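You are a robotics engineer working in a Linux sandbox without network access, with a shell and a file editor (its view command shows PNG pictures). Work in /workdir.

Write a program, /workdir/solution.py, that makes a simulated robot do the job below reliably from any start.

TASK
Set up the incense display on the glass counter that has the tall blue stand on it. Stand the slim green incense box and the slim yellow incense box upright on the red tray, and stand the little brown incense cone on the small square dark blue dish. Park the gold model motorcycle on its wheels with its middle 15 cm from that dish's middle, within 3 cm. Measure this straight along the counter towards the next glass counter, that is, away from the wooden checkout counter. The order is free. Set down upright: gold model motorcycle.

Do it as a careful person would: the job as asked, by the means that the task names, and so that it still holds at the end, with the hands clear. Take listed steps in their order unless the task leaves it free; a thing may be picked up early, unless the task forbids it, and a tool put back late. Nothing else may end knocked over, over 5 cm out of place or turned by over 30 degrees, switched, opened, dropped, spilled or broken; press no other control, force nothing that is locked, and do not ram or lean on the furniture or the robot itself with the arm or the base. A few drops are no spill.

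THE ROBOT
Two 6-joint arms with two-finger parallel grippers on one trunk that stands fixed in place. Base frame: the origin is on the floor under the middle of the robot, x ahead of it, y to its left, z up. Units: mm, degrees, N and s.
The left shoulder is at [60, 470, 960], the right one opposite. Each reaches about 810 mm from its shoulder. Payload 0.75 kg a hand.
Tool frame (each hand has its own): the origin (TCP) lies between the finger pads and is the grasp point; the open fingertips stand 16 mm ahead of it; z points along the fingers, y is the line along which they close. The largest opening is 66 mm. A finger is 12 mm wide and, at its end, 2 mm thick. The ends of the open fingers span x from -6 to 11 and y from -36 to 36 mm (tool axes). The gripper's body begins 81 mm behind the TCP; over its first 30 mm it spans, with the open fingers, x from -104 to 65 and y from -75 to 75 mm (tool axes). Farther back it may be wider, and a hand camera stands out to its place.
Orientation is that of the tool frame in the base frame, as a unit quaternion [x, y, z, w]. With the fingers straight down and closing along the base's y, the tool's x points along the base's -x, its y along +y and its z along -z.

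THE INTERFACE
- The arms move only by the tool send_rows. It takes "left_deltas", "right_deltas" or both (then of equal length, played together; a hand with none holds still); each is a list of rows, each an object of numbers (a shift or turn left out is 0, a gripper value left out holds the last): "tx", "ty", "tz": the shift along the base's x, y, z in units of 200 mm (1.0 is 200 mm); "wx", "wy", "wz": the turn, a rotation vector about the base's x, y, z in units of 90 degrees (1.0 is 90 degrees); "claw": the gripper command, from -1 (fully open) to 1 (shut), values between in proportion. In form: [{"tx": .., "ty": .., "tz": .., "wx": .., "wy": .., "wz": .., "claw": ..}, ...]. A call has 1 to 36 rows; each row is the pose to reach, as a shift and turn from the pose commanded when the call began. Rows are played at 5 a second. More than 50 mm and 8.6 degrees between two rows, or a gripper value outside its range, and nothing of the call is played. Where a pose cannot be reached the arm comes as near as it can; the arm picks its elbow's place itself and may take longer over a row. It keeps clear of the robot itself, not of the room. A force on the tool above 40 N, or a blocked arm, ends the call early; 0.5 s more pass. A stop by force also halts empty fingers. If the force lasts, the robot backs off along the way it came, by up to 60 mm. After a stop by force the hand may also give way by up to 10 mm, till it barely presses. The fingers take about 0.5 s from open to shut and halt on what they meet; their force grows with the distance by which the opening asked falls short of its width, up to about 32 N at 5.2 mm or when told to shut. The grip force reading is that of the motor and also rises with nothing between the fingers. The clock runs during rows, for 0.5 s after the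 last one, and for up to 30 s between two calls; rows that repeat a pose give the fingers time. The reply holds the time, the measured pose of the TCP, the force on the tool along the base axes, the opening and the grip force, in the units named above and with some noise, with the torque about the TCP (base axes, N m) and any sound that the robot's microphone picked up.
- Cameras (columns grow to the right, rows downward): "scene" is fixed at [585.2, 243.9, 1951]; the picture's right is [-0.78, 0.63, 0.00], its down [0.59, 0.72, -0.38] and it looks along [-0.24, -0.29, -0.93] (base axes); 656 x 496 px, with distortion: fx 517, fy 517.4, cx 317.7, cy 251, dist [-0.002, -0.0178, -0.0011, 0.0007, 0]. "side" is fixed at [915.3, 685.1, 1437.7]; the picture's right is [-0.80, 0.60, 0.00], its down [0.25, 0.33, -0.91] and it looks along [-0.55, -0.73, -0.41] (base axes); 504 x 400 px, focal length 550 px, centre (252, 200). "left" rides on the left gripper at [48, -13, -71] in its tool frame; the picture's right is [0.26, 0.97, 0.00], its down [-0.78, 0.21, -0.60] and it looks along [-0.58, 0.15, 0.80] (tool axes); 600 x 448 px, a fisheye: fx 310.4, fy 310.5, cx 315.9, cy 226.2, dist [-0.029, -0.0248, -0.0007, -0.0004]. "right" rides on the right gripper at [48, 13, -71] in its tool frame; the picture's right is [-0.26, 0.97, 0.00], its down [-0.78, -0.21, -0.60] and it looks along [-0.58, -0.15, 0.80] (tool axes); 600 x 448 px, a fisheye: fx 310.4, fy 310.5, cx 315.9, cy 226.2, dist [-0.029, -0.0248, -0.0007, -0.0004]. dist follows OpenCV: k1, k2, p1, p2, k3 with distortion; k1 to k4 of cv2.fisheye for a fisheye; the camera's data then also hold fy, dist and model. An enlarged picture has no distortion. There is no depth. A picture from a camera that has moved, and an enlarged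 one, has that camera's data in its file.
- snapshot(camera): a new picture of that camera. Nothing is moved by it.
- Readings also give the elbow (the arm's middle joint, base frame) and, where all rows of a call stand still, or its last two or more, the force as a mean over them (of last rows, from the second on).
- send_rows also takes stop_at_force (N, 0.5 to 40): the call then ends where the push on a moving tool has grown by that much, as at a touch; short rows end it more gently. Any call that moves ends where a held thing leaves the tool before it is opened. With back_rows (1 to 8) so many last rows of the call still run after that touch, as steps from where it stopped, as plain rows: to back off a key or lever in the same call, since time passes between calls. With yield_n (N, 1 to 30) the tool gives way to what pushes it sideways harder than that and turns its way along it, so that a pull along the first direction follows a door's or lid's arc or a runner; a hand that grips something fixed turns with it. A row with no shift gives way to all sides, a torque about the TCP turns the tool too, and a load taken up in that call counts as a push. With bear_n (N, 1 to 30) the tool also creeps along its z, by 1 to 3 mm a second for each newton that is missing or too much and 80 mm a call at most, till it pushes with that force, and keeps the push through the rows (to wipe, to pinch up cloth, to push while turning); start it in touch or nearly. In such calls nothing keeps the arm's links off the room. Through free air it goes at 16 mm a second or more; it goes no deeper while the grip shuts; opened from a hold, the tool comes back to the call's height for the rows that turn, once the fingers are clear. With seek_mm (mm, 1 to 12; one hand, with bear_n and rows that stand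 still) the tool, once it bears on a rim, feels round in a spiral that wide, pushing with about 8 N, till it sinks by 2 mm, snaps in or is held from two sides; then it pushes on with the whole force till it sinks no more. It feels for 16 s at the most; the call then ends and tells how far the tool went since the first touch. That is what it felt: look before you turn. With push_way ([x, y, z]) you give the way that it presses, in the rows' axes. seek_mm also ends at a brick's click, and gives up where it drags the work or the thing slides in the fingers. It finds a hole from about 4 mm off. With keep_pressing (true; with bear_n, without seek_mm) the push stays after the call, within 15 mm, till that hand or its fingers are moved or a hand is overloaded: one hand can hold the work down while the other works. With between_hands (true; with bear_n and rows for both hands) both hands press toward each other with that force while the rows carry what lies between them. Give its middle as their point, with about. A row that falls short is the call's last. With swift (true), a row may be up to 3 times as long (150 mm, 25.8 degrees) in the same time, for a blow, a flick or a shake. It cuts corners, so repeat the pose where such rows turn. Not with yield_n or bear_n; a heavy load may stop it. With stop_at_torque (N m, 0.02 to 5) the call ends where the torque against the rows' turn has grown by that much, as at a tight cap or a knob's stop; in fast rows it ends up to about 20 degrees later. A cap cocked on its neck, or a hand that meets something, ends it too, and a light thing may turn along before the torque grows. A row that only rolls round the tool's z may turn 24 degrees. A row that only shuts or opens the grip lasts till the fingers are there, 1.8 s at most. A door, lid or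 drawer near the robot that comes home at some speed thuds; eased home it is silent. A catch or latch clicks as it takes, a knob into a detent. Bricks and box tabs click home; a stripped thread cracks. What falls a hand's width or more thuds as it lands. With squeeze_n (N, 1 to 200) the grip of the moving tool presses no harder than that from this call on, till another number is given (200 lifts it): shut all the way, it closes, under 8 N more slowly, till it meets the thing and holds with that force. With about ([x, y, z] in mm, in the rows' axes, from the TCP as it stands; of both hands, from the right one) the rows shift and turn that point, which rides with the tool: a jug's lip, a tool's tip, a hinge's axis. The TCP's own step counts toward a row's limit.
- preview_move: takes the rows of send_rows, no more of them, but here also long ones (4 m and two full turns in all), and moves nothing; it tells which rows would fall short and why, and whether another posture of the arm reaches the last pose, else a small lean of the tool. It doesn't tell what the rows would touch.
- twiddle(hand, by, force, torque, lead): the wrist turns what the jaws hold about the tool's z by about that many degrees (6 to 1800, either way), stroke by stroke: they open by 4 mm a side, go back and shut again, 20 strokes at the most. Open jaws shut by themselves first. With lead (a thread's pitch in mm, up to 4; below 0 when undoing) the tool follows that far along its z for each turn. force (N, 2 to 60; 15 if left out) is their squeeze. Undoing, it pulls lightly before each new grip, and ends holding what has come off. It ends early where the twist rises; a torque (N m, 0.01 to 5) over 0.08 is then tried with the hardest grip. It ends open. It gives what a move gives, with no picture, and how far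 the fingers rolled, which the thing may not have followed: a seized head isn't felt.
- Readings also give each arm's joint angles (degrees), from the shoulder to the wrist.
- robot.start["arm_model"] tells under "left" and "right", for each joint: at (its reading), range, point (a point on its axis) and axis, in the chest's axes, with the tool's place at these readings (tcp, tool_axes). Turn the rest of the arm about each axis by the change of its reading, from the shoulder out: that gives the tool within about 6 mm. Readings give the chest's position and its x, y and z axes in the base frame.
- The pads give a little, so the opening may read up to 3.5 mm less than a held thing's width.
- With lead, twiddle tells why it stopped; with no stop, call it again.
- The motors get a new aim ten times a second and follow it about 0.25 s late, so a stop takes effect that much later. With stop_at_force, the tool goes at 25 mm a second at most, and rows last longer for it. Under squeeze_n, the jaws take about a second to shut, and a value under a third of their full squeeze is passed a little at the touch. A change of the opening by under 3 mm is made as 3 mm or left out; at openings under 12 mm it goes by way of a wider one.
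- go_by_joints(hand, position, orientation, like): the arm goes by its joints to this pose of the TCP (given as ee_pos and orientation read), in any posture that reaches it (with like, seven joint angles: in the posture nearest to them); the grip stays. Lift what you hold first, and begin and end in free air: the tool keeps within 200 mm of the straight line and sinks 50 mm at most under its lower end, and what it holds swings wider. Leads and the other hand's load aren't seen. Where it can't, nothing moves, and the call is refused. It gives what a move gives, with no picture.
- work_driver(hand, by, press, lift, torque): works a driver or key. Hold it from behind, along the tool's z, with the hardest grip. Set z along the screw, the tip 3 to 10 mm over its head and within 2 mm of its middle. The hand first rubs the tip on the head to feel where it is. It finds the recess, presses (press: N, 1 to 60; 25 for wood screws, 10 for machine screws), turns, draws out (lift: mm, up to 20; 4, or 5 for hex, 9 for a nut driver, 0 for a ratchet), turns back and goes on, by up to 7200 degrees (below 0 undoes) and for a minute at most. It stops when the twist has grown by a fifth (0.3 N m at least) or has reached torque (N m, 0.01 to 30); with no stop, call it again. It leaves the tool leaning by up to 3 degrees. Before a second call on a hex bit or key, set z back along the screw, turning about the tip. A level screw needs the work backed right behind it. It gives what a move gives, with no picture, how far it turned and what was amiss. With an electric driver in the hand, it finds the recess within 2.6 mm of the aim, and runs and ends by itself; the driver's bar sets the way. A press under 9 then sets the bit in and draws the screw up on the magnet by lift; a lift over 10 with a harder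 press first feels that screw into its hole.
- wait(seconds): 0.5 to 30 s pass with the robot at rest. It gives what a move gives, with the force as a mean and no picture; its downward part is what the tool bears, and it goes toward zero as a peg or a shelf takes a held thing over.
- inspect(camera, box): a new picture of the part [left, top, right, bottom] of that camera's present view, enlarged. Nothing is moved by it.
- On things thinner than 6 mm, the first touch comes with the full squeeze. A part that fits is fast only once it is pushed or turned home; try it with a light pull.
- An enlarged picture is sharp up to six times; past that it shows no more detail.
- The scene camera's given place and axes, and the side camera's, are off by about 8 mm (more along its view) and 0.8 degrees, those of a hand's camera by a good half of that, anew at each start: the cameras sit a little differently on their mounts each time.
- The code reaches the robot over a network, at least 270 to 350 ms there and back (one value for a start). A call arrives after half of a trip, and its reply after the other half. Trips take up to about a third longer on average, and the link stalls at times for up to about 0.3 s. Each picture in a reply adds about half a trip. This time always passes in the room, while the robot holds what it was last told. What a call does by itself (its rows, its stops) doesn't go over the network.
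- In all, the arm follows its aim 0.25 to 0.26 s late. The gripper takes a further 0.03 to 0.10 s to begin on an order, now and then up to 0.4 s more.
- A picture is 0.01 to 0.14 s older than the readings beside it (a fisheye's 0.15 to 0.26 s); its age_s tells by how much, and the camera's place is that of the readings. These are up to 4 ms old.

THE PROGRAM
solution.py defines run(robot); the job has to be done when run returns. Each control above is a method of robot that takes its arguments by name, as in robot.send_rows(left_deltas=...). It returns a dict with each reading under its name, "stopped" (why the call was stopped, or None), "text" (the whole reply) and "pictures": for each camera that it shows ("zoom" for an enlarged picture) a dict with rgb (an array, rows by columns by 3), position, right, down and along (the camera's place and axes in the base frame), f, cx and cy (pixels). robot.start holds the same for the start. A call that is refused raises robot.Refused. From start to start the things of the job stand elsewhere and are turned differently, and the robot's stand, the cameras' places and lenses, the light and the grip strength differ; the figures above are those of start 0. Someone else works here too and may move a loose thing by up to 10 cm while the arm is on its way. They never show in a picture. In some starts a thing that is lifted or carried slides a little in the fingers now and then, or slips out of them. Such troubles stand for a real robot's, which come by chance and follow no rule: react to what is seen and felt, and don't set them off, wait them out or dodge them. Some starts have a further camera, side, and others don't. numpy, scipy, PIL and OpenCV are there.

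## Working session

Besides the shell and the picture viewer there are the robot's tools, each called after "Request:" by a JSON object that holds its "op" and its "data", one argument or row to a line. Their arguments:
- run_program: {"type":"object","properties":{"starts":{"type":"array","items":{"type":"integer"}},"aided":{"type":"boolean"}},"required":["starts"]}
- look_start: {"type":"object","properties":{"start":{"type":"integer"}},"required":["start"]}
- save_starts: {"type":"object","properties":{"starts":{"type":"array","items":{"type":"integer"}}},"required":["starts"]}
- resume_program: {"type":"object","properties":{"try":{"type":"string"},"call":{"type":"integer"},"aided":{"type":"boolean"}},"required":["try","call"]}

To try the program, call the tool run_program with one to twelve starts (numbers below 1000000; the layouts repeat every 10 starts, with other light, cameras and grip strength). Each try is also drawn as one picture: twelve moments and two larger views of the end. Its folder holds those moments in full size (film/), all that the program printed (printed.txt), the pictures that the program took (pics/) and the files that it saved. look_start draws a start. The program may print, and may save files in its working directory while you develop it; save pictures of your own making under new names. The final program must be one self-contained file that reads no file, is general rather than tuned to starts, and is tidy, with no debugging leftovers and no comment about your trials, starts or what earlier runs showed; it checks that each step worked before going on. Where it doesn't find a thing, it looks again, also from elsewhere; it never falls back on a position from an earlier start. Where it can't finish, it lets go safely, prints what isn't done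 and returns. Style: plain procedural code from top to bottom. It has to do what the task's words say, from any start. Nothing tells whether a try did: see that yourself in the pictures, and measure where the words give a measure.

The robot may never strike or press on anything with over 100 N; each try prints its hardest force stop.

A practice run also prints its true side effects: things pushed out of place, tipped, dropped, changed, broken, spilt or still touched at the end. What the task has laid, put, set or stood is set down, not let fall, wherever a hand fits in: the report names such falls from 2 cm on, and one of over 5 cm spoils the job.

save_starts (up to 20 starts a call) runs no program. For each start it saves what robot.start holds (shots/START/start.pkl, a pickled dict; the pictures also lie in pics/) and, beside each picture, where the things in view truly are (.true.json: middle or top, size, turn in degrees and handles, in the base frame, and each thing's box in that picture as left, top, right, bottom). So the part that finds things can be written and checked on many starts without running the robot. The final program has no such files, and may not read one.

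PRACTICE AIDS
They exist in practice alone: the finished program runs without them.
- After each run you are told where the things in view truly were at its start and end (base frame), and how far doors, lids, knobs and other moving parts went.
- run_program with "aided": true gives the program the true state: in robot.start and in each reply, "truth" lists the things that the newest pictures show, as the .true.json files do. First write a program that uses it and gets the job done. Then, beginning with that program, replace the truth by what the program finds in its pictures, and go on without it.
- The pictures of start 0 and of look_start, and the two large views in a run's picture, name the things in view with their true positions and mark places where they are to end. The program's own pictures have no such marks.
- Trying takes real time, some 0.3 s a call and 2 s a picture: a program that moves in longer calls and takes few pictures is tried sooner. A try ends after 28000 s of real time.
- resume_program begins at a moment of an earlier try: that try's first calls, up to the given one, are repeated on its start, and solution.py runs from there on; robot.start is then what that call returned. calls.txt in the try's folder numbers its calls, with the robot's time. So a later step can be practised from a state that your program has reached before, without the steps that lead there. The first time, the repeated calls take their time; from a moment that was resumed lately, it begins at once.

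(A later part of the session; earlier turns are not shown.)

View /workdir/v/m.png

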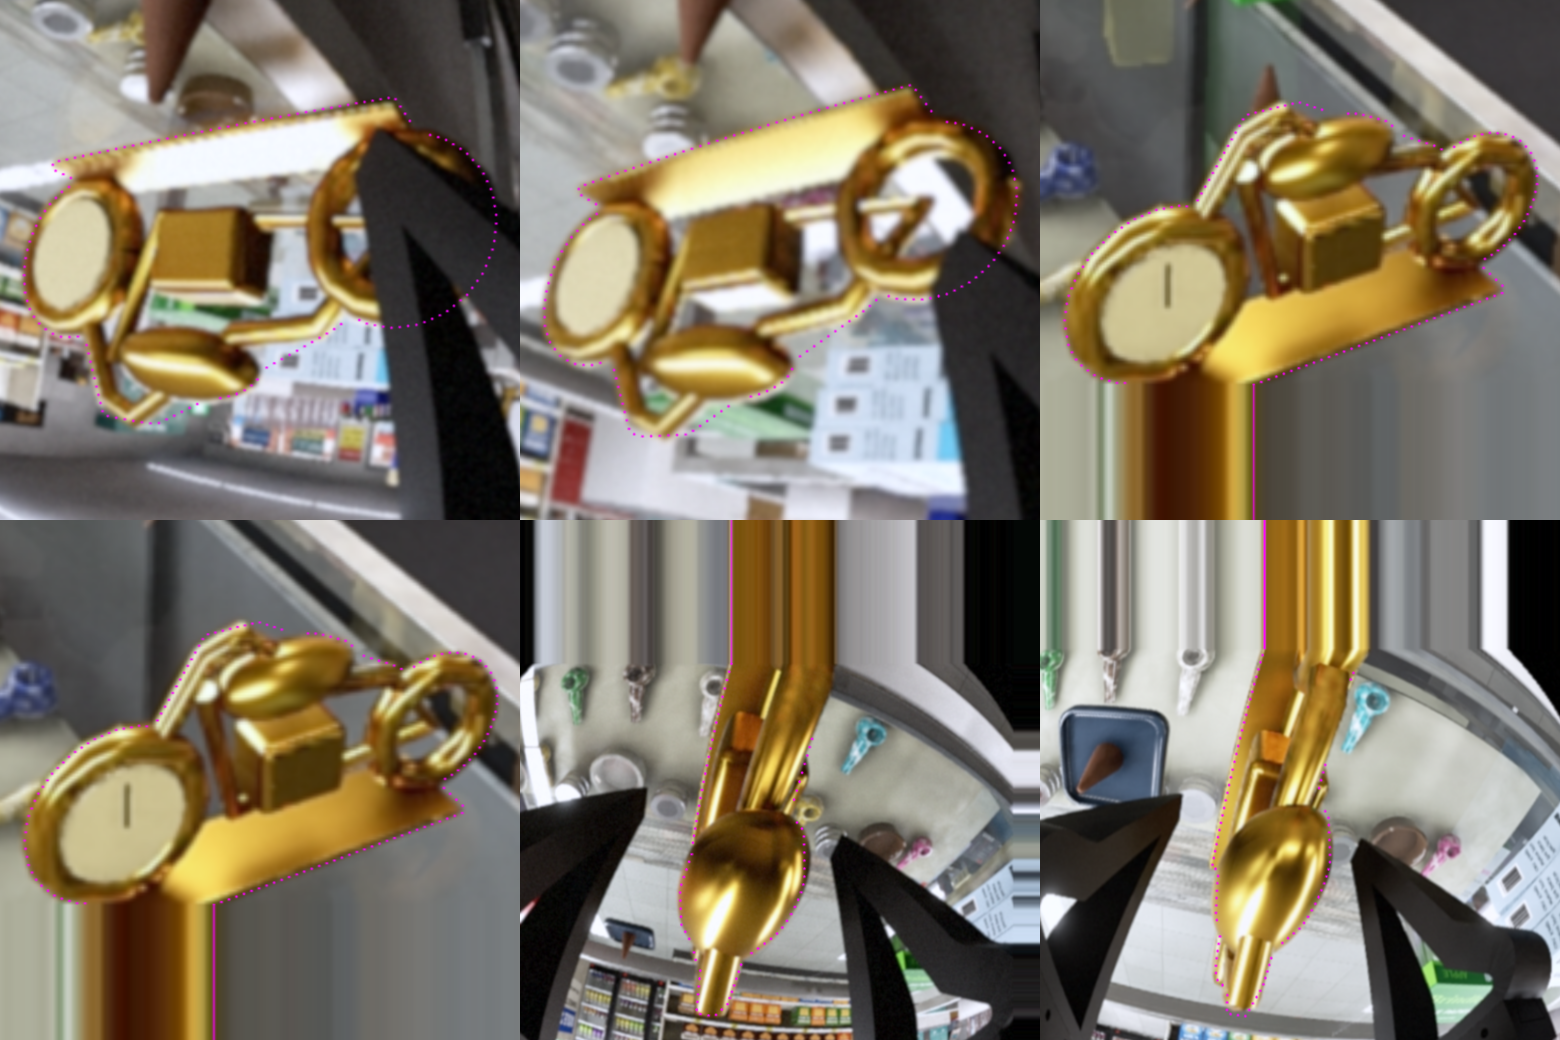

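```bash
cd /workdir && wc -l src/*.py && cat src/p1_geometry.py src/p2*.py src/p3*.py
```

```text
  200 src/p1_geometry.py
  148 src/p2_filter.py
  222 src/p3_vision.py
  222 src/p4_looking.py
  213 src/p5_planning.py
   88 src/p6_moving.py
  180 src/p7_job.py
 1273 total
"""Set up the incense display: both boxes on the tray, the cone on the dish, the motorcycle beside it.

Things are found by fitting their outlines to the pictures. One Kalman filter holds their poses
together with the errors of the cameras and of the arms, so every look also calibrates the robot.
Lengths are in mm and angles in radians; poses are 4 x 4 matrices.
"""
import itertools

import cv2
import numpy as np
from scipy.spatial.transform import Rotation

DEG = np.pi / 180
GLASS = 935.0                       # height of the counter's top
FLOOR = 4.0                         # thickness of the floor of the tray and of the dish
PARKING = np.array([0.0, 150.0])    # from the dish towards the next counter, on the robot's left
HANDS = ("left", "right")
BOXES = ("green box", "yellow box")
LOOSE = BOXES + ("cone", "motorcycle")
THINGS = ("stand", "tray", "dish") + LOOSE


# ---------------------------------------------------------------- poses

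def unit(v):
    return v / (np.linalg.norm(v, axis=-1, keepdims=True) + 1e-12)


def wrap(angle):
    return (angle + np.pi) % (2 * np.pi) - np.pi


def frame(position=(0, 0, 0), turn=(0, 0, 0)):
    """Poses from positions and rotation vectors."""
    position, turn = np.broadcast_arrays(np.asarray(position, float), np.asarray(turn, float))
    pose = np.zeros(position.shape[:-1] + (4, 4))
    pose[..., :3, :3] = Rotation.from_rotvec(turn.reshape(-1, 3).copy()).as_matrix().reshape(position.shape + (3,))
    pose[..., :3, 3] = position
    pose[..., 3, 3] = 1
    return pose


def spin(axis, angle):
    """Turns about the x (0), y (1) or z (2) axis."""
    pose = np.zeros(np.shape(angle) + (4, 4)) + np.eye(4)
    i, j = (axis + 1) % 3, (axis + 2) % 3
    pose[..., i, i] = pose[..., j, j] = np.cos(angle)
    pose[..., j, i] = np.sin(angle)
    pose[..., i, j] = -np.sin(angle)
    return pose


def invert(pose):
    return np.linalg.inv(pose)


def nudge(pose, step):
    """Shift a pose by step[:3] and turn it about its origin by step[3:], in its parent's axes."""
    moved = frame(turn=step[..., 3:]) @ pose
    moved[..., :3, 3] = pose[..., :3, 3] + step[..., :3]
    return moved


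def step_between(start, end):
    """The step that nudges start to end."""
    turn = end[..., :3, :3] @ np.swapaxes(start[..., :3, :3], -1, -2)
    shift = end[..., :3, 3] - start[..., :3, 3]
    return np.concatenate([shift, Rotation.from_matrix(turn.reshape(-1, 3, 3)).as_rotvec().reshape(shift.shape)], -1)


def carry(pose, points):
    return points @ np.swapaxes(pose[..., :3, :3], -1, -2) + pose[..., None, :3, 3]


def tool_pose(position, heading, tilt):
    """Fingers leaning from straight down towards the heading, closing horizontally."""
    return frame(position) @ spin(2, heading) @ spin(1, np.pi - np.asarray(tilt))


# ---------------------------------------------------------------- shapes

def block(xs, ys, zs):
    return np.array(list(itertools.product(xs, ys, zs)), float)


def rim(half_x, half_y, radius, z):
    """A level rectangle with round corners."""
    a = (np.arange(24) + 0.5) * 15 * DEG
    return np.c_[np.sign(np.cos(a)) * (half_x - radius) + radius * np.cos(a),
                 np.sign(np.sin(a)) * (half_y - radius) + radius * np.sin(a), np.full(24, z)]


def ellipsoid(centre, radii, ring=0.0):
    """An ellipsoid; with ring, the hull of a wheel of that radius with such a tyre."""
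    a, b = np.mgrid[0:360:15, -90:91:30].reshape(2, -1) * DEG
    return centre + np.c_[(ring + radii[0] * np.cos(b)) * np.cos(a), radii[1] * np.sin(b),
                          (ring + radii[2] * np.cos(b)) * np.sin(a)]


def outset(profile, half_y):
    """A flat part from its corners (x, z)."""
    return np.array([(x, y, z) for x, z in profile for y in (-half_y, half_y)], float)


BOX = [block((-19.6, 19.6), (-19.6, 19.6), (0, 140))]
SHAPE = {   # convex parts, with the origin under the middle of the foot
    "stand": [outset([(-130, 0), (130, 0), (130, 30), (-81, 350), (-130, 350)], 100)],
    "tray": [np.r_[rim(130.3, 85.3, 21.5, 17.2), rim(126.5, 81.5, 18, 0)]],
    "dish": [np.r_[rim(29.7, 29.7, 10.5, 8), rim(28, 28, 9, 0)]],
    "green box": BOX,
    "yellow box": BOX,
    "cone": [np.r_[rim(8.6, 8.6, 8.6, 0), rim(1.6, 1.6, 1.6, 30.5)]],
    "motorcycle": [block((-79.5, 79.5), (-18.6, 18.6), (0, 3.3)),
                   ellipsoid([-75.2, 0, 34.6], [7, 5.8, 7], 24.6), ellipsoid([71.2, 0, 40], [7, 5.5, 7], 30.8),
                   ellipsoid([1, 0, 81.6], [32, 14, 13]),
                   outset([(-75, 3), (71, 3), (59, 67), (35, 107), (12, 106), (-55, 66), (-75, 50)], 3)],
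}
SYMMETRY = {"stand": 1, "tray": 2, "dish": 4, "green box": 4, "yellow box": 4, "cone": 24, "motorcycle": 1}
RESTS = {name: [np.eye(4)] for name in THINGS}
DETAIL = {"stand": 12, "tray": 12, "dish": 6, "green box": 6, "yellow box": 6, "cone": 2.5, "motorcycle": 4,
          "fingers": 1}             # how far a first guess of the outline may be off
SURE = {"stand": 0.45, "tray": 0.6, "dish": 0.75, "green box": 0.63, "yellow box": 0.63, "cone": 0.75, "motorcycle": 0.55}
COLOUR = {  # hue and its tolerance in degrees, least saturation, least brightness
    "stand": (226, 14, 0.45, 0.05),
    "tray": (358, 11, 0.40, 0.15),
    "dish": (214, 14, 0.25, 0.04),
    "green box": (112, 30, 0.20, 0.08),
    "yellow box": (55, 12, 0.28, 0.15),
    "cone": (18, 8, 0.33, 0.06),
    "motorcycle": (37, 15, 0.52, 0.06),
}
FINGER_TIP = np.array([[9.6, 0.15, 15.1], [-0.25, -0.25, 14.2], [17.1, 16.1, -22], [-13.1, 3.2, -22]])
FINGER_ROOT = np.r_[block((-14, 18), (1, 18), [-18]), block((-24, 24), (4, 42), (-36, -66))]


def finger_parts(part, opening):
    return [(part + [0, opening / 2, 0]) * [1, side, 1] for side in (1, -1)]


def bounds(name):
    points = np.vstack(SHAPE[name])
    return points.min(0), points.max(0)


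def middle(name, pose):
    return carry(pose, np.mean(bounds(name), axis=0)[None])[..., 0, :]


# ---------------------------------------------------------------- the arms

SHOULDER = {"left": np.array([60.0, 470.0, 960.0]), "right": np.array([60.0, -470.0, 960.0])}
UPPER_ARM, FOREARM, HAND_LENGTH = np.array([59.55, 0.0, 300.0]), 300.0, 200.0
JOINT_RANGE = np.array([[-170, -95, 22, -165, 12, -168], [170, 65, 165, 165, 120, 168]]) * DEG


def forward(base, q):
    """The poses of the elbow and of the tool at joint angles q."""
    q = np.moveaxis(q, -1, 0)
    elbow = base @ spin(2, q[0]) @ spin(1, q[1]) @ frame(UPPER_ARM) @ spin(1, q[2])
    wrist = elbow @ frame((0, 0, FOREARM)) @ spin(2, q[3]) @ spin(1, q[4]) @ spin(2, q[5])
    return elbow, wrist @ frame((0, 0, HAND_LENGTH))


def inverse(hand, pose):
    """The joint angles, elbow up, at which the motors read this pose of the tool."""
    wrist = pose[..., :3, 3] - HAND_LENGTH * pose[..., :3, 2] - SHOULDER[hand]
    upper, span = np.linalg.norm(UPPER_ARM), np.linalg.norm(wrist, axis=-1)
    swing = np.arctan2(wrist[..., 1], wrist[..., 0])
    slope = np.arccos(wrist[..., 2] / span)
    lift = slope - np.arccos(np.clip((upper ** 2 + span ** 2 - FOREARM ** 2) / (2 * upper * span), -1, 1))
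    drop = slope + np.arccos(np.clip((FOREARM ** 2 + span ** 2 - upper ** 2) / (2 * FOREARM * span), -1, 1))
    lift = lift - np.arctan2(UPPER_ARM[0], UPPER_ARM[2])
    rest = spin(1, -drop) @ spin(2, -swing) @ pose
    return np.stack([swing, lift, drop - lift, np.arctan2(rest[..., 1, 2], rest[..., 0, 2]),
                     np.arccos(np.clip(rest[..., 2, 2], -1, 1)), np.arctan2(rest[..., 2, 1], -rest[..., 2, 0])], -1)


def levers(q):
    """How far the upper arm, the forearm and the hand reach out horizontally."""
    pitch = np.cumsum(q[..., [1, 2, 4]], -1) + [np.arctan2(UPPER_ARM[0], UPPER_ARM[2]), 0, 0]
    return np.moveaxis(np.sin(pitch) * [np.linalg.norm(UPPER_ARM), FOREARM, HAND_LENGTH], -1, 0)


FINGER_SPHERES = np.array([[4.7, 1.5, 11, 5.5], [3.5, 4, -2, 9], [2, 10, -20, 15], [0, 20, -48, 24]])
HAND_SPHERES = np.r_[np.c_[block((-89, -55, -20, 15, 50), (-60, -30, 0, 30, 60), [-96]), np.full(25, 15)],
                     np.c_[block((-65, -10, 30), (-40, 40), [-130]), np.full(6, 35)],
                     [[55, -11, -81, 22], [55, 11, -81, 22], [0, 0, -165, 45]]]


def arm_spheres(hand, elbow, tool, opening):
    """Centres and radii of spheres that cover an arm, those of the fingers first."""
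    spheres = np.vstack([np.c_[part, FINGER_SPHERES[:, 3]] for part in finger_parts(FINGER_SPHERES[:, :3], opening)]
                        + [HAND_SPHERES])
    joint, wrist = elbow[..., None, :3, 3], carry(tool, np.array([[0, 0, -HAND_LENGTH]]))
    forearm = joint + np.linspace(0, 1, 7)[:, None] * (wrist - joint)
    upper_arm = joint + np.linspace(0.2, 0.8, 4)[:, None] * (SHOULDER[hand] - joint)
    return (np.concatenate([carry(tool, spheres[:, :3]), forearm, upper_arm], -2),
            np.r_[spheres[:, 3], 60, 55, 48, 48, 45, 42, 42, 55, 55, 55, 55])


# ---------------------------------------------------------------- what is known, and how well

def spread(shift, turn):
    """Six standard deviations from shifts in mm and turns in degrees."""
    return np.r_[np.broadcast_to(shift, 3), np.broadcast_to(turn, 3) * DEG]


PRIOR = {"scene": spread(9, 0.7), "side": spread(9, 0.7)}
PRIOR.update({name: spread(0, 0) for name in THINGS})
for _hand in HANDS:
    PRIOR[_hand + " joints"] = np.array([0.8, 0.8, 1.0, 2.5, 2.5, 2.5]) * DEG
    PRIOR[_hand + " sag"] = np.array([0.5, 0.5, 0.5]) * DEG
    PRIOR[_hand + " base"] = spread(4, 0.5)
    PRIOR[_hand + " tool"] = spread(1, 0.3)
    PRIOR[_hand + " mount"] = spread(4.5, 0.45)
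SLOT = {key: slice(end - len(PRIOR[key]), end)
        for key, end in zip(PRIOR, np.cumsum([len(v) for v in PRIOR.values()]))}
FOUND = spread((60, 60, 0.3), (0.15, 0.15, 30))     # a thing that may stand anywhere near
IN_HAND = spread((6, 0.8, 6), (1.5, 8, 1.5))        # a thing that may have slid between the pads


def camera_frame(picture):
    u, _, vt = np.linalg.svd(np.array([picture["right"], picture["down"], picture["along"]], float).T)
    pose = frame(picture["position"])
    pose[:3, :3] = u @ vt
    return pose


def tool_reading(reply, hand):
    return frame(reply[hand + "_ee_pos"], Rotation.from_quat(reply[hand + "_orientation"]).as_rotvec())


def white_balance(rgb):
    """Channel gains that make the picture's near greys grey."""
    pixels = rgb[::3, ::3].reshape(-1, 3).astype(float)
    pixels = pixels[(pixels.max(1) < 240) & (pixels.min(1) > 30)]
    gains = np.ones(3)
    for tint in (0.35, 0.25, 0.15, 0.1):
        grey = pixels[np.ptp(pixels * gains, axis=1) < tint * (pixels * gains).max(1)]
        if len(grey):
            gains = grey.mean() / grey.mean(0)
    return gains


def new_world(robot):
    start = robot.start
    deviation = np.concatenate(list(PRIOR.values()))
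    world = {
        "robot": robot, "error": np.zeros(len(deviation)), "covariance": np.diag(deviation ** 2),
        "pose": {}, "holder": {}, "last seen": {}, "joints": {}, "opening": {},
        "slack": {hand: np.zeros(6) for hand in HANDS},
        "gains": {camera: white_balance(picture["rgb"]) for camera, picture in start["pictures"].items()},
        "mount": {hand: invert(tool_reading(start, hand)) @ camera_frame(start["pictures"][hand]) for hand in HANDS},
    }
    note_readings(world, start)
    return world


def doubt(world, key, deviation):
    """Allow for a change of that size."""
    world["covariance"][SLOT[key], SLOT[key]] += np.diag(deviation ** 2)


def note_joints(world, hand, q):
    """Take new joint readings; the farther the arm has gone, the less its last calibration holds."""
    travel = np.linalg.norm(q - world["joints"].get(hand, q))
    doubt(world, hand + " tool", spread(1.3, 0.3) * np.sqrt(travel))
    world["joints"][hand] = q


def note_readings(world, reply):
    for hand in HANDS:
        note_joints(world, hand, inverse(hand, tool_reading(reply, hand)))
        world["opening"][hand] = reply[hand + "_grip_width"]


def true_links(world, hand, q=None, error=None):
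    """Where elbow and tool truly are at the joint readings q."""
    q = world["joints"][hand] if q is None else q
    error = world["error"] if error is None else error
    base, sag, drift = (error[..., SLOT[hand + part]] for part in (" base", " sag", " tool"))
    upper, fore, tool = levers(q)
    q = q + error[..., SLOT[hand + " joints"]]
    q[..., [1, 2, 4]] += sag * np.stack([(upper + fore - 400) / 300, (fore - 280) / 300, (tool - 100) / 200], -1)
    elbow, tool = forward(frame(SHOULDER[hand] + base[..., :3], base[..., 3:]), q)
    return elbow, tool @ frame(drift[..., :3], drift[..., 3:])


def true_tool(world, hand, q=None, error=None):
    return true_links(world, hand, q, error)[1]


def joints_for(world, hand, pose, rounds=3):
    """The joint readings at which the tool truly has this pose."""
    aim = pose
    for _ in range(rounds):
        q = inverse(hand, aim)
        aim = forward(frame(SHOULDER[hand]), q)[1] @ invert(true_tool(world, hand, q)) @ pose
    return inverse(hand, aim)


def camera_pose(world, view, error=None):
    error = world["error"] if error is None else error
    camera = view["camera"]
    if camera in HANDS:
        mount = nudge(world["mount"][camera], error[..., SLOT[camera + " mount"]])
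        return true_tool(world, camera, view["joints"], error) @ mount
    return nudge(view["given"], error[..., SLOT[camera]])


def pose_of(world, name, error=None):
    error = world["error"] if error is None else error
    pose = nudge(world["pose"][name], error[..., SLOT[name]])
    hand = world["holder"].get(name)
    return true_tool(world, hand, error=error) @ pose if hand else pose


def set_pose(world, name, pose, deviation, holder=None):
    """Begin anew with a thing at this pose, standing or in a hand."""
    slot = SLOT[name]
    world["error"][slot] = world["covariance"][slot] = world["covariance"][:, slot] = 0
    world["covariance"][slot, slot] = np.diag(deviation ** 2)
    world["pose"][name] = invert(true_tool(world, holder)) @ pose if holder else pose
    world["holder"][name] = holder


def expectation(world, view, locate):
    """The pose that locate(error) has in a camera's frame, and its derivative by the errors."""
    errors = world["error"] + 1e-5 * np.eye(len(world["error"]) + 1, len(world["error"]))
    poses = invert(camera_pose(world, view, errors)) @ locate(errors)
    return poses[-1], step_between(poses[-1], poses[:-1]).T / 1e-5


def learn(world, view, locate, seen, noise, gate=40):
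    """Kalman update with a pose seen in a camera's frame; refused if it is too unlikely."""
    expected, slope = expectation(world, view, locate)
    surprise = step_between(expected, seen[0]) + seen[1]
    covariance = world["covariance"]
    weight = np.linalg.inv(slope @ covariance @ slope.T + noise)
    if surprise @ weight @ surprise > gate:
        return False
    gain = covariance @ slope.T @ weight
    keep = np.eye(len(covariance)) - gain @ slope
    world["error"] = world["error"] + gain @ surprise
    world["covariance"] = keep @ covariance @ keep.T + gain @ noise @ gain.T
    return True


# ---------------------------------------------------------------- pictures

def lens(view, points):
    """Directions in the camera's frame as distorted image coordinates of focal length 1."""
    x, y, z = np.moveaxis(points, -1, 0)
    k = view.get("dist")
    if view.get("model") == "fisheye":
        r = np.hypot(x, y) + 1e-9
        angle = np.minimum(np.arctan2(r, z), 1.4)
        scale = angle * np.polyval([*k[3::-1], 1], angle ** 2) / r
        return np.stack([x * scale, y * scale], -1)
    a, b = x / np.maximum(z, 1e-3), y / np.maximum(z, 1e-3)
    if k is not None:
        r2 = np.minimum(a * a + b * b, 1.5)
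        scale = np.polyval([k[4], k[1], k[0], 1], r2) + 2 * np.clip(k[2] * b + k[3] * a, -0.1, 0.1)
        a, b = a * scale + k[3] * r2, b * scale + k[2] * r2
    return np.stack([a, b], -1)


def project(view, points):
    return np.clip(lens(view, points) * view["focal"] + view["centre"], -1e4, 1e4)


def rays(view, pixels):
    """Unit directions in the camera's frame through these pixels."""
    wanted = (pixels - view["centre"]) / view["focal"]
    guess = wanted
    for _ in range(10):
        r = np.linalg.norm(guess, axis=-1, keepdims=True) + 1e-9
        angle = np.minimum(r, 1.4) if view.get("model") == "fisheye" else np.arctan(r)
        direction = np.concatenate([guess / r * np.sin(angle), np.cos(angle)], -1)
        guess = guess + wanted - lens(view, direction)
    return direction


def sample(image, pixels):
    pixels = pixels.astype(np.float32)
    return cv2.remap(image, pixels[..., 0], pixels[..., 1], cv2.INTER_LINEAR, borderMode=cv2.BORDER_REPLICATE)


def solid(mask):
    """A colour mask without the holes that print and highlights leave."""
    mask = cv2.morphologyEx(mask.astype(np.uint8), cv2.MORPH_CLOSE, np.ones((3, 3), np.uint8))
    contours = cv2.findContours(mask, cv2.RETR_EXTERNAL, cv2.CHAIN_APPROX_SIMPLE)[0]
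    return cv2.drawContours(mask, contours, -1, 1, -1).astype(np.float32)


def make_view(world, camera, picture):
    """A picture with its lens, its colour masks and the joint readings at which it was taken."""
    view = {key: picture[key] for key in ("dist", "model") if key in picture}
    image = cv2.GaussianBlur((picture["rgb"] * world["gains"][camera] / 255).astype(np.float32), (0, 0), 0.7)
    hue, saturation, value = cv2.split(cv2.cvtColor(image, cv2.COLOR_RGB2HSV))
    mask = {name: solid((abs((hue - h + 180) % 360 - 180) < dh) & (saturation > s) & (value > v))
            for name, (h, dh, s, v) in COLOUR.items()}
    view.update(camera=camera, image=image, mask=mask, given=camera_frame(picture),
                focal=np.array([picture["f"], picture.get("fy", picture["f"])]),
                centre=np.array([picture["cx"], picture["cy"]]))
    if camera in HANDS:
        view["joints"] = inverse(camera, view["given"] @ invert(world["mount"][camera]))
    return view


def take(world, camera, around=None, reach=None):
    """A new view from a camera, enlarged to the given reach around a point if there is one."""
    robot = world["robot"]
    if around is None:
        view = make_view(world, camera, robot.snapshot(camera=camera)["pictures"][camera])
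        if camera in HANDS:
            note_joints(world, camera, view["joints"])
        return view
    whole = make_view(world, camera, robot.start["pictures"][camera])
    point = carry(invert(camera_pose(world, whole)), around[None])[0]
    size = np.array(whole["image"].shape[1::-1])
    half = np.minimum(size / size[1] * reach * whole["focal"] / np.linalg.norm(point), size / 2)
    centre = np.clip(project(whole, point), half, size - half)
    box = [int(v) for v in (*(centre - half), *(centre + half))]
    return make_view(world, camera, robot.inspect(camera=camera, box=box)["pictures"]["zoom"])


# ---------------------------------------------------------------- outlines (in the camera's frame)

def silhouette(points):
    """The corners of a convex part's outline in their order, and the outward normals of its sides."""
    axis = unit(unit(points).mean(0))
    across = unit(np.cross(axis, [0.6, 0.8, 0.01]))
    flat = points @ np.c_[across, np.cross(axis, across)] / np.maximum(points @ axis, 1.0)[:, None]
    corners = points[cv2.convexHull(1000 * flat.astype(np.float32), returnPoints=False).ravel()]
    normals = unit(np.cross(corners, np.roll(corners, -1, 0)))
    return corners, normals * -np.sign((normals @ axis).sum())


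def along_outline(corners, count):
    """Points evenly spread round an outline, and the sides that they lie on."""
    following = np.roll(corners, -1, 0)
    ends = np.r_[0, np.cumsum(np.linalg.norm(unit(following) - unit(corners), axis=1))]
    place = np.interp((np.arange(count) + 0.5) / count * ends[-1], ends, np.arange(len(ends)))
    side = np.minimum(place.astype(int), len(corners) - 1)
    near, far = (np.linalg.norm(c[side], axis=1) for c in (corners, following))
    share = (place - side) * near / ((place - side) * near + (1 - place + side) * far)
    return corners[side] + share[:, None] * (following - corners)[side], side


def outline(view, parts, pose, count=80):
    """Points on the outline of several convex parts, their pixels and the outward directions there."""
    shapes = [silhouette(carry(pose, part)) for part in parts]
    lengths = [np.linalg.norm(unit(corners) - np.roll(unit(corners), 1, 0), axis=1).sum() for corners, _ in shapes]
    points, normals = [], []
    for (corners, sides), length in zip(shapes, lengths):
        own, side = along_outline(corners, int(count * length / max(lengths)) + 1)
        free = np.ones(len(own), bool)
        for other in shapes:
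            if other[0] is not corners:
                free &= (own @ other[1].T).max(1) > 1.5
        points.append(own[free])
        normals.append(sides[side][free])
    points, normals = np.vstack(points), np.vstack(normals)
    pixels = project(view, points)
    tangent = unit(project(view, points + 0.1 * np.cross(normals, unit(points))) - pixels)
    return points, pixels, tangent[:, ::-1] * [-1, 1]


def paint(view, image, parts, pose, margin):
    for part in parts:
        points = carry(pose, part)
        if points[:, 2].max() > 0:
            polygon = project(view, along_outline(silhouette(points)[0], 60)[0]).round().astype(np.int32)
            cv2.fillPoly(image, [polygon], 1)
            cv2.polylines(image, [polygon], True, 1, 2 * margin + 1)


def hidden(world, view, name=None):
    """The pixels in which a thing can't be seen; with no name, those that don't show the room."""
    eye = invert(camera_pose(world, view))
    image = np.ones(view["image"].shape[:2], np.float32)
    image[4:-4, 4:-4] = 0
    camera = view["camera"]
    if view.get("model") == "fisheye":
        rows, columns = np.indices(image.shape)
        image[np.hypot(columns - view["centre"][0], rows - view["centre"][1]) > 0.98 * view["focal"][0]] = 1
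    for hand in HANDS:
        tool, opening = eye @ true_tool(world, hand, view.get("joints") if hand == camera else None), world["opening"][hand]
        if hand == camera:
            paint(view, image, finger_parts(FINGER_ROOT, opening), tool, 6)
            if name != "fingers":
                paint(view, image, finger_parts(FINGER_TIP, opening), tool, 4)
        elif camera not in HANDS:
            centres, radii = arm_spheres(hand, *true_links(world, hand), opening)
            centres = carry(eye, centres)
            for centre, pixel, radius in zip(centres, project(view, centres), radii):
                if centre[2] > 100:
                    cv2.circle(image, tuple(int(v) for v in pixel), int(radius * view["focal"][0] / centre[2]), 1, -1)
    if name != "fingers":
        distance = {other: np.linalg.norm(middle(other, eye @ pose_of(world, other))) for other in world["pose"]}
        for other in distance:
            in_front = name in (None, "tray", "dish") or distance[other] < distance.get(name, 0)
            if other != name and in_front and (other in LOOSE or name is None and other != "stand"):
                paint(view, image, SHAPE[other], eye @ pose_of(world, other), 3)
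    return image


def best_shift(view, name, parts, pose, covered, reach):
    """Slide an outline over the picture by up to reach pixels: how well it fits at best, and where."""
    points, pixels, outward = outline(view, parts, pose, 48)
    depth = max(1.5, DETAIL[name] * view["focal"][0] / np.linalg.norm(points, axis=1).mean())
    steps = int(np.clip(reach / (0.6 * depth), 1, 20))
    shifts = np.mgrid[-steps:steps + 1, -steps:steps + 1].reshape(2, -1).T * reach / steps
    tried = pixels + shifts[:, None]
    contrast = sum(np.clip(sample(view["mask"][name], tried - d * outward)
                           - sample(view["mask"][name], tried + d * outward), -1, 1) for d in (depth, depth / 2)) / 2
    visible = 1 - sample(covered, tried)
    score = (contrast * visible).sum(1) / (0.7 * visible.sum(1) + 0.3 * len(pixels))
    score -= 0.02 * np.linalg.norm(shifts, axis=1) / reach
    return score.max(), shifts[score.argmax()]


def find_edges(view, name, pixels, outward, reach):
    """Where the thing's colour ends along each outward direction, and whether it does."""
    offsets = np.arange(-reach - 3, reach + 4)
    profile = sample(view["mask"][name], pixels[:, None] + offsets[:, None] * outward[:, None])
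    drop = np.lib.stride_tricks.sliding_window_view(profile, 7, axis=1) @ np.array([1, 1, 1, 0, -1, -1, -1]) / 3
    best = (drop - 0.2 * abs(offsets[3:-3]) / reach).argmax(1)
    edges = pixels + (best - reach)[:, None] * outward
    colours = sample(view["image"], edges[:, None] + np.linspace(-3, 3, 25)[:, None] * outward[:, None])
    inner, outer = colours[:, :3].mean(1, keepdims=True), colours[:, -3:].mean(1, keepdims=True)
    share = ((colours - outer) * (inner - outer)).sum(2) / (((inner - outer) ** 2).sum(2) + 1e-9)
    edges = edges + (np.clip(share, 0, 1).mean(1, keepdims=True) - 0.5) * 6.25 * outward
    return edges, drop[np.arange(len(best)), best] > 0.6


def fit_outline(view, name, parts, guess, freedom, covered, roughness=1.0):
    """Fit a pose to the edges, with freedom as the covariance of the guess.

    Gives the pose, the step and covariance that the edges alone would ask for, the share of the
    visible outline that lies on an edge and the share of the outline that is visible.
    """
    pose, stiffness = guess, np.linalg.inv(freedom)
    detail = roughness * DETAIL[name] * view["focal"][0] / np.linalg.norm(carry(guess, np.vstack(parts).mean(0)[None]))
    for reach in np.ceil(np.clip(detail * np.array([2, 1.4, 1, 0.6, 0.4, 0.2, 0.2]), 3, 40)).astype(int):
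        points, pixels, outward = outline(view, parts, pose)
        edges, found = find_edges(view, name, pixels, outward, reach)
        visible = sample(covered, pixels[None])[0] < 0.5
        found &= visible & (sample(covered, edges[None])[0] < 0.5)
        ray = rays(view, edges)
        normal = unit(np.cross(rays(view, edges + outward[:, ::-1] * [-1, 1]), ray))
        pixel_size = np.linalg.norm(points, axis=1) / view["focal"][0]
        noise = np.hypot(0.5 * pixel_size, 0.9 if name in ("motorcycle", "stand") else 0.3)
        miss = (normal * points).sum(1) / noise
        slope = np.c_[normal, np.cross(points - pose[:3, 3], normal)] / noise[:, None]
        step, scale = np.zeros(6), np.maximum(2.0, (reach - 3) * pixel_size / noise / 2)
        for _ in range(4):
            weight = 0.3 * found / (1 + ((miss + slope @ step) / scale) ** 2) ** 2
            step = -np.linalg.solve(slope.T * weight @ slope + stiffness,
                                    slope.T * weight @ miss + stiffness @ step_between(guess, pose))
        pose = nudge(pose, step)
    miss = miss + slope @ step
    slope = np.c_[slope, np.ones(len(slope))]       # blur may swell or shrink the whole outline
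    covariance = np.linalg.inv(slope.T * weight @ slope + np.diag(np.r_[spread(300, 60), 0.6] ** -2))
    wish = -covariance @ (slope.T * weight @ miss)
    return {"pose": pose, "wish": wish[:6], "noise": covariance[:6, :6], "visible": visible.mean(),
            "match": (found & (abs(miss) < 3)).sum() / max(visible.sum(), 12)}
```

```bash
cd /workdir && cat src/p4*.py
```

```text
# ---------------------------------------------------------------- looking

def level_view(world, view):
    """Correct a camera's orientation from straight lines, which mostly run along the room's axes."""
    grey = cv2.cvtColor(np.clip(view["image"] * 255, 0, 255).astype(np.uint8), cv2.COLOR_RGB2GRAY)
    lines = cv2.createLineSegmentDetector().detect(grey)[0]
    if lines is None:
        return
    lines = lines.reshape(-1, 2, 2).astype(float)
    length = np.linalg.norm(lines[:, 1] - lines[:, 0], axis=1)
    useful = (length > 12) & (sample(hidden(world, view), lines).min(1) < 0.5)
    if useful.sum() < 20:
        return
    ends, length = rays(view, lines[useful]), length[useful]
    planes = unit(np.cross(ends[:, 0], ends[:, 1]))
    camera = camera_pose(world, view)
    turned = camera[:3, :3]
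    for scale in np.repeat([4, 2.5, 1.5, 1, 0.7], 3) * DEG:
        normals = planes @ turned.T
        axis = abs(normals).argmin(1)
        miss = normals[np.arange(len(axis)), axis]
        weight = np.minimum(length, 80) / (1 + (miss / scale / np.maximum(1, 25 / length)) ** 2) ** 2
        weight *= np.sort(abs(normals), 1)[:, 1] > 3 * scale
        slope = np.cross(normals, np.eye(3)[axis])
        firmness = slope.T * weight @ slope + 2 * np.eye(3)
        turned = Rotation.from_rotvec(-np.linalg.solve(firmness, slope.T * weight @ miss)).as_matrix() @ turned
    seen, noise = np.eye(4), np.diag(spread(1e4, 0.25) ** 2)
    seen[:3, :3] = turned.T
    noise[3:, 3:] += turned.T @ np.linalg.inv(firmness) @ turned * (5 * DEG) ** 2
    learn(world, view, lambda error: frame(camera[:3, 3]), (seen, 0), noise, gate=16)


def in_camera(eye, deviation):
    """The covariance, in a camera's axes, of deviations along the room's axes."""
    turn = np.kron(np.eye(2), eye[:3, :3])
    return turn * deviation ** 2 @ turn.T


def slide(view, name, parts, guess, freedom, covered, reach):
    """Move a guess to where its outline fits the picture best: the score and the new guess."""
    score, shift = best_shift(view, name, parts, guess, covered, reach)
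    centre = carry(guess, np.vstack(parts).mean(0)[None])[0]
    ray = rays(view, project(view, centre) + shift)
    pull = np.linalg.solve(freedom[:3, :3], ray)
    return score, nudge(guess, np.r_[ray * (pull @ centre) / (pull @ ray) - centre, 0, 0, 0])


def accept(world, view, locate, fit, gate=40):
    noise = fit["noise"] + np.diag(spread(0.5, 0.3) ** 2)
    return learn(world, view, locate, (fit["pose"], fit["wish"]), noise, gate)


def sight_fingers(world, views):
    """Correct the place of a hand's camera from the open fingertips, which stay dark in every view."""
    image = np.mean([view["image"] for view in views], axis=0)
    view = dict(views[-1], image=image, mask={"fingers": -5 * image.max(2)})
    hand, covered = view["camera"], hidden(world, view, "fingers")
    parts, guess = finger_parts(FINGER_TIP, world["opening"][hand]), invert(world["mount"][hand])
    freedom, ray = np.diag(PRIOR[hand + " mount"] ** 2), unit(carry(guess, FINGER_TIP)[0])
    guesses = [slide(view, "fingers", parts, nudge(guess, np.r_[depth * ray, 0, 0, 0]), freedom, covered, 45)
               for depth in range(-15, 16, 3)]
    fits = [fit_outline(view, "fingers", parts, guess, freedom, covered)
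            for _, guess in sorted(guesses, key=lambda pair: -pair[0])[:3]]
    fit = max(fits, key=merit)
    accept(world, view, lambda error: true_tool(world, hand, view["joints"], error), fit)
    return fit


def support(world, point):
    """The height of what lies under a point of the counter."""
    for name in ("tray", "dish"):
        if name in world["pose"] and margin_inside(world, name, point) > 0:
            return GLASS + FLOOR
    return GLASS


def margin_inside(world, name, points):
    """How far points lie inside the rim of the tray or the dish, seen from above."""
    local = carry(invert(pose_of(world, name)), np.atleast_2d(points))
    return (bounds(name)[1][:2] - 4 - abs(local[..., :2])).min(-1).squeeze()


def settle(world, name, pose):
    """The nearest pose in which a thing rests on what is under it."""
    ups = np.array([rest[2, :3] for rest in RESTS[name]])
    up = pose[:3, :3] @ ups[(ups @ pose[2, :3]).argmax()]
    centre = middle(name, pose)
    pose = nudge(pose, np.r_[0, 0, 0, unit(np.cross(up, [0, 0, 1])) * np.arccos(min(up[2], 1))])
    pose[:3, 3] += centre - middle(name, pose)
    pose[2, 3] += (support(world, centre) if name in LOOSE else GLASS) - carry(pose, np.vstack(SHAPE[name]))[:, 2].min()
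    return pose


def confirm(world, view, name, fit, gate=40):
    """Take a fit as the sight of a thing at its known place, if it can be that."""
    expected = invert(camera_pose(world, view)) @ pose_of(world, name)
    twins = fit["pose"] @ spin(2, np.arange(SYMMETRY[name]) * 2 * np.pi / SYMMETRY[name])
    fit = dict(fit, pose=twins[(twins[:, :3, :3] * expected[:3, :3]).sum((1, 2)).argmax()])
    return accept(world, view, lambda error: pose_of(world, name, error), fit, gate)


def follow(world, view, name):
    """Fit a thing's outline where it is expected, and tell how much of that place has its colour."""
    guess, slope = expectation(world, view, lambda error: pose_of(world, name, error))
    covered = hidden(world, view, name)
    if (sample(covered, outline(view, SHAPE[name], guess)[1][None]) < 0.5).mean() < 0.3:
        return None
    freedom = slope @ world["covariance"] @ slope.T + np.diag(spread(0.7, 0.4) ** 2)
    blur = np.sqrt(np.trace(freedom[:3, :3]) / 2)
    reach = 2.5 * blur * view["focal"][0] / np.linalg.norm(middle(name, guess))
    guess = slide(view, name, SHAPE[name], guess, freedom, covered, reach)[1]
    fit = fit_outline(view, name, SHAPE[name], guess, freedom, covered, np.clip(1.5 * blur / DETAIL[name], 0.4, 1))
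    place = np.zeros_like(covered)
    paint(view, place, SHAPE[name], fit["pose"], 0)
    place *= 1 - covered
    return dict(fit, colour=(place * view["mask"][name]).sum() / (place.sum() + 1))


def track(world, view, name):
    """Look for a known thing at its place: "seen", "unclear", "missing" or "hidden"."""
    fit = follow(world, view, name)
    if fit is None or fit["visible"] < 0.3:
        return "hidden"
    if fit["match"] > 0.55 and confirm(world, view, name, fit):
        return "seen"
    return "unclear" if fit["colour"] > 0.6 else "missing"


def search_area(world, name, points):
    """Which points of the counter a thing can be at."""
    if name in world["last seen"]:
        return np.linalg.norm(points[..., :2] - world["last seen"][name][:2], axis=-1) < 260
    return points[..., 1] > (pose_of(world, "stand")[1, 3] - 100 if "stand" in world["pose"] else -np.inf)


def candidates(world, view, name):
    """Fits of a thing wherever its colour shows on the counter."""
    eye, covered = invert(camera_pose(world, view)), hidden(world, view, name)
    radius = np.ptp(bounds(name), axis=0)[0] * (0.9 if name in BOXES + ("dish",) else 0.5)
    grid = np.moveaxis(np.mgrid[240:860:radius / 8, -900:580:radius / 8], 0, -1)
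    freedom = in_camera(eye, spread((30, 30, 4), (0.7, 0.7, 2 if name == "stand" else 15)))
    guesses = []
    for rest in RESTS[name]:
        points = np.dstack([grid, np.full(grid.shape[:2], middle(name, settle(world, name, rest))[2])])
        pixels = project(view, carry(eye, points))
        colour = sample(view["mask"][name], pixels) * (1 - sample(covered, pixels))
        blob = cv2.GaussianBlur(colour, (0, 0), 3) - cv2.GaussianBlur(colour, (0, 0), 9)
        peaks = (blob == cv2.dilate(blob, np.ones((9, 9)))) & (blob > 0.06) & search_area(world, name, points)
        footprint = np.hypot(*np.ptp(carry(rest, np.vstack(SHAPE[name])), axis=0)[:2]) / 2
        yaws = np.arange(0, 2 * np.pi / (SYMMETRY[name] if rest[2, 2] > 0.9 else 1), 2 * DETAIL[name] / footprint)
        for point in points[peaks][np.argsort(-blob[peaks])[:5]]:
            reach = 0.6 * radius * view["focal"][0] / np.linalg.norm(carry(eye, point[None]))
            poses = spin(2, yaws[:1] if name == "stand" else yaws) @ rest
            poses[:, :3, 3] += point - middle(name, poses)
            tried = [slide(view, name, SHAPE[name], eye @ settle(world, name, pose), freedom, covered, reach) for pose in poses]
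            guesses += sorted(tried, key=lambda guess: -guess[0])[:4 if name == "motorcycle" else 2]
    guesses = sorted(guesses, key=lambda guess: -guess[0])[:5]
    return [fit_outline(view, name, SHAPE[name], guess, freedom, covered) for score, guess in guesses if score > 0.25]


def merit(fit):
    return fit["match"] * min(1, 0.1 + 1.2 * fit["visible"])


def search(world, view, name):
    """Find a thing anywhere in a view; what a fixed camera shows is checked in an enlarged picture."""
    fits = [(fit, view) for fit in sorted(candidates(world, view, name), key=merit, reverse=True)]
    if view["camera"] not in HANDS and name not in ("stand", "tray"):
        places = [middle(name, camera_pose(world, view) @ fit["pose"]) for fit, _ in fits if merit(fit) > 0.3]
        fits = []
        for i, place in enumerate(places):
            if all(np.linalg.norm(place - earlier) > 25 for earlier in places[:i]):
                close = take(world, view["camera"], place, 0.6 * np.ptp(bounds(name), axis=0).max() + 45)
                fits += [(fit, close) for fit in candidates(world, close, name)]
                if any(merit(fit) > 0.85 for fit, _ in fits):
                    break
    fit, view = max(fits, key=lambda pair: merit(pair[0]), default=(None, None))
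    if fit is None or merit(fit) < SURE[name]:
        return False
    if name not in world["pose"] or not confirm(world, view, name, fit):
        set_pose(world, name, settle(world, name, camera_pose(world, view) @ fit["pose"]), FOUND)
        confirm(world, view, name, fit, np.inf)
    return True


def study(world, view, last=None):
    """Calibrate from a view and look for each known thing in it, the one that matters most last."""
    level_view(world, view)
    names = [name for name in THINGS if name in world["pose"] and world["holder"][name] in (None, view["camera"])]
    return {name: track(world, view, name) for name in sorted(names, key=lambda name: name == last)}


def forget(world, name):
    world["last seen"][name] = middle(name, pose_of(world, name))
    del world["pose"][name], world["holder"][name]


def find_again(world, view, name, state):
    """Search for a thing that didn't show clearly at its place; tells whether it has left that place."""
    before = pose_of(world, name)
    world["last seen"][name] = middle(name, before)
    if search(world, view, name):
        after = pose_of(world, name)
        return np.linalg.norm(middle(name, after) - middle(name, before)) > 12 or after[2, :3] @ before[2, :3] < 0.9
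    if state == "missing":
        forget(world, name)
    return state == "missing"


def survey(world, view):
    """Bring what is known up to date from one view; gives the things that have left their places."""
    states = study(world, view)
    moved = set()
    for name in THINGS:
        if name not in world["pose"]:
            search(world, view, name)
        elif view["camera"] == "scene" and name != "stand" and states.get(name) in ("unclear", "missing"):
            if find_again(world, view, name, states[name]):
                moved.add(name)
    return moved
```

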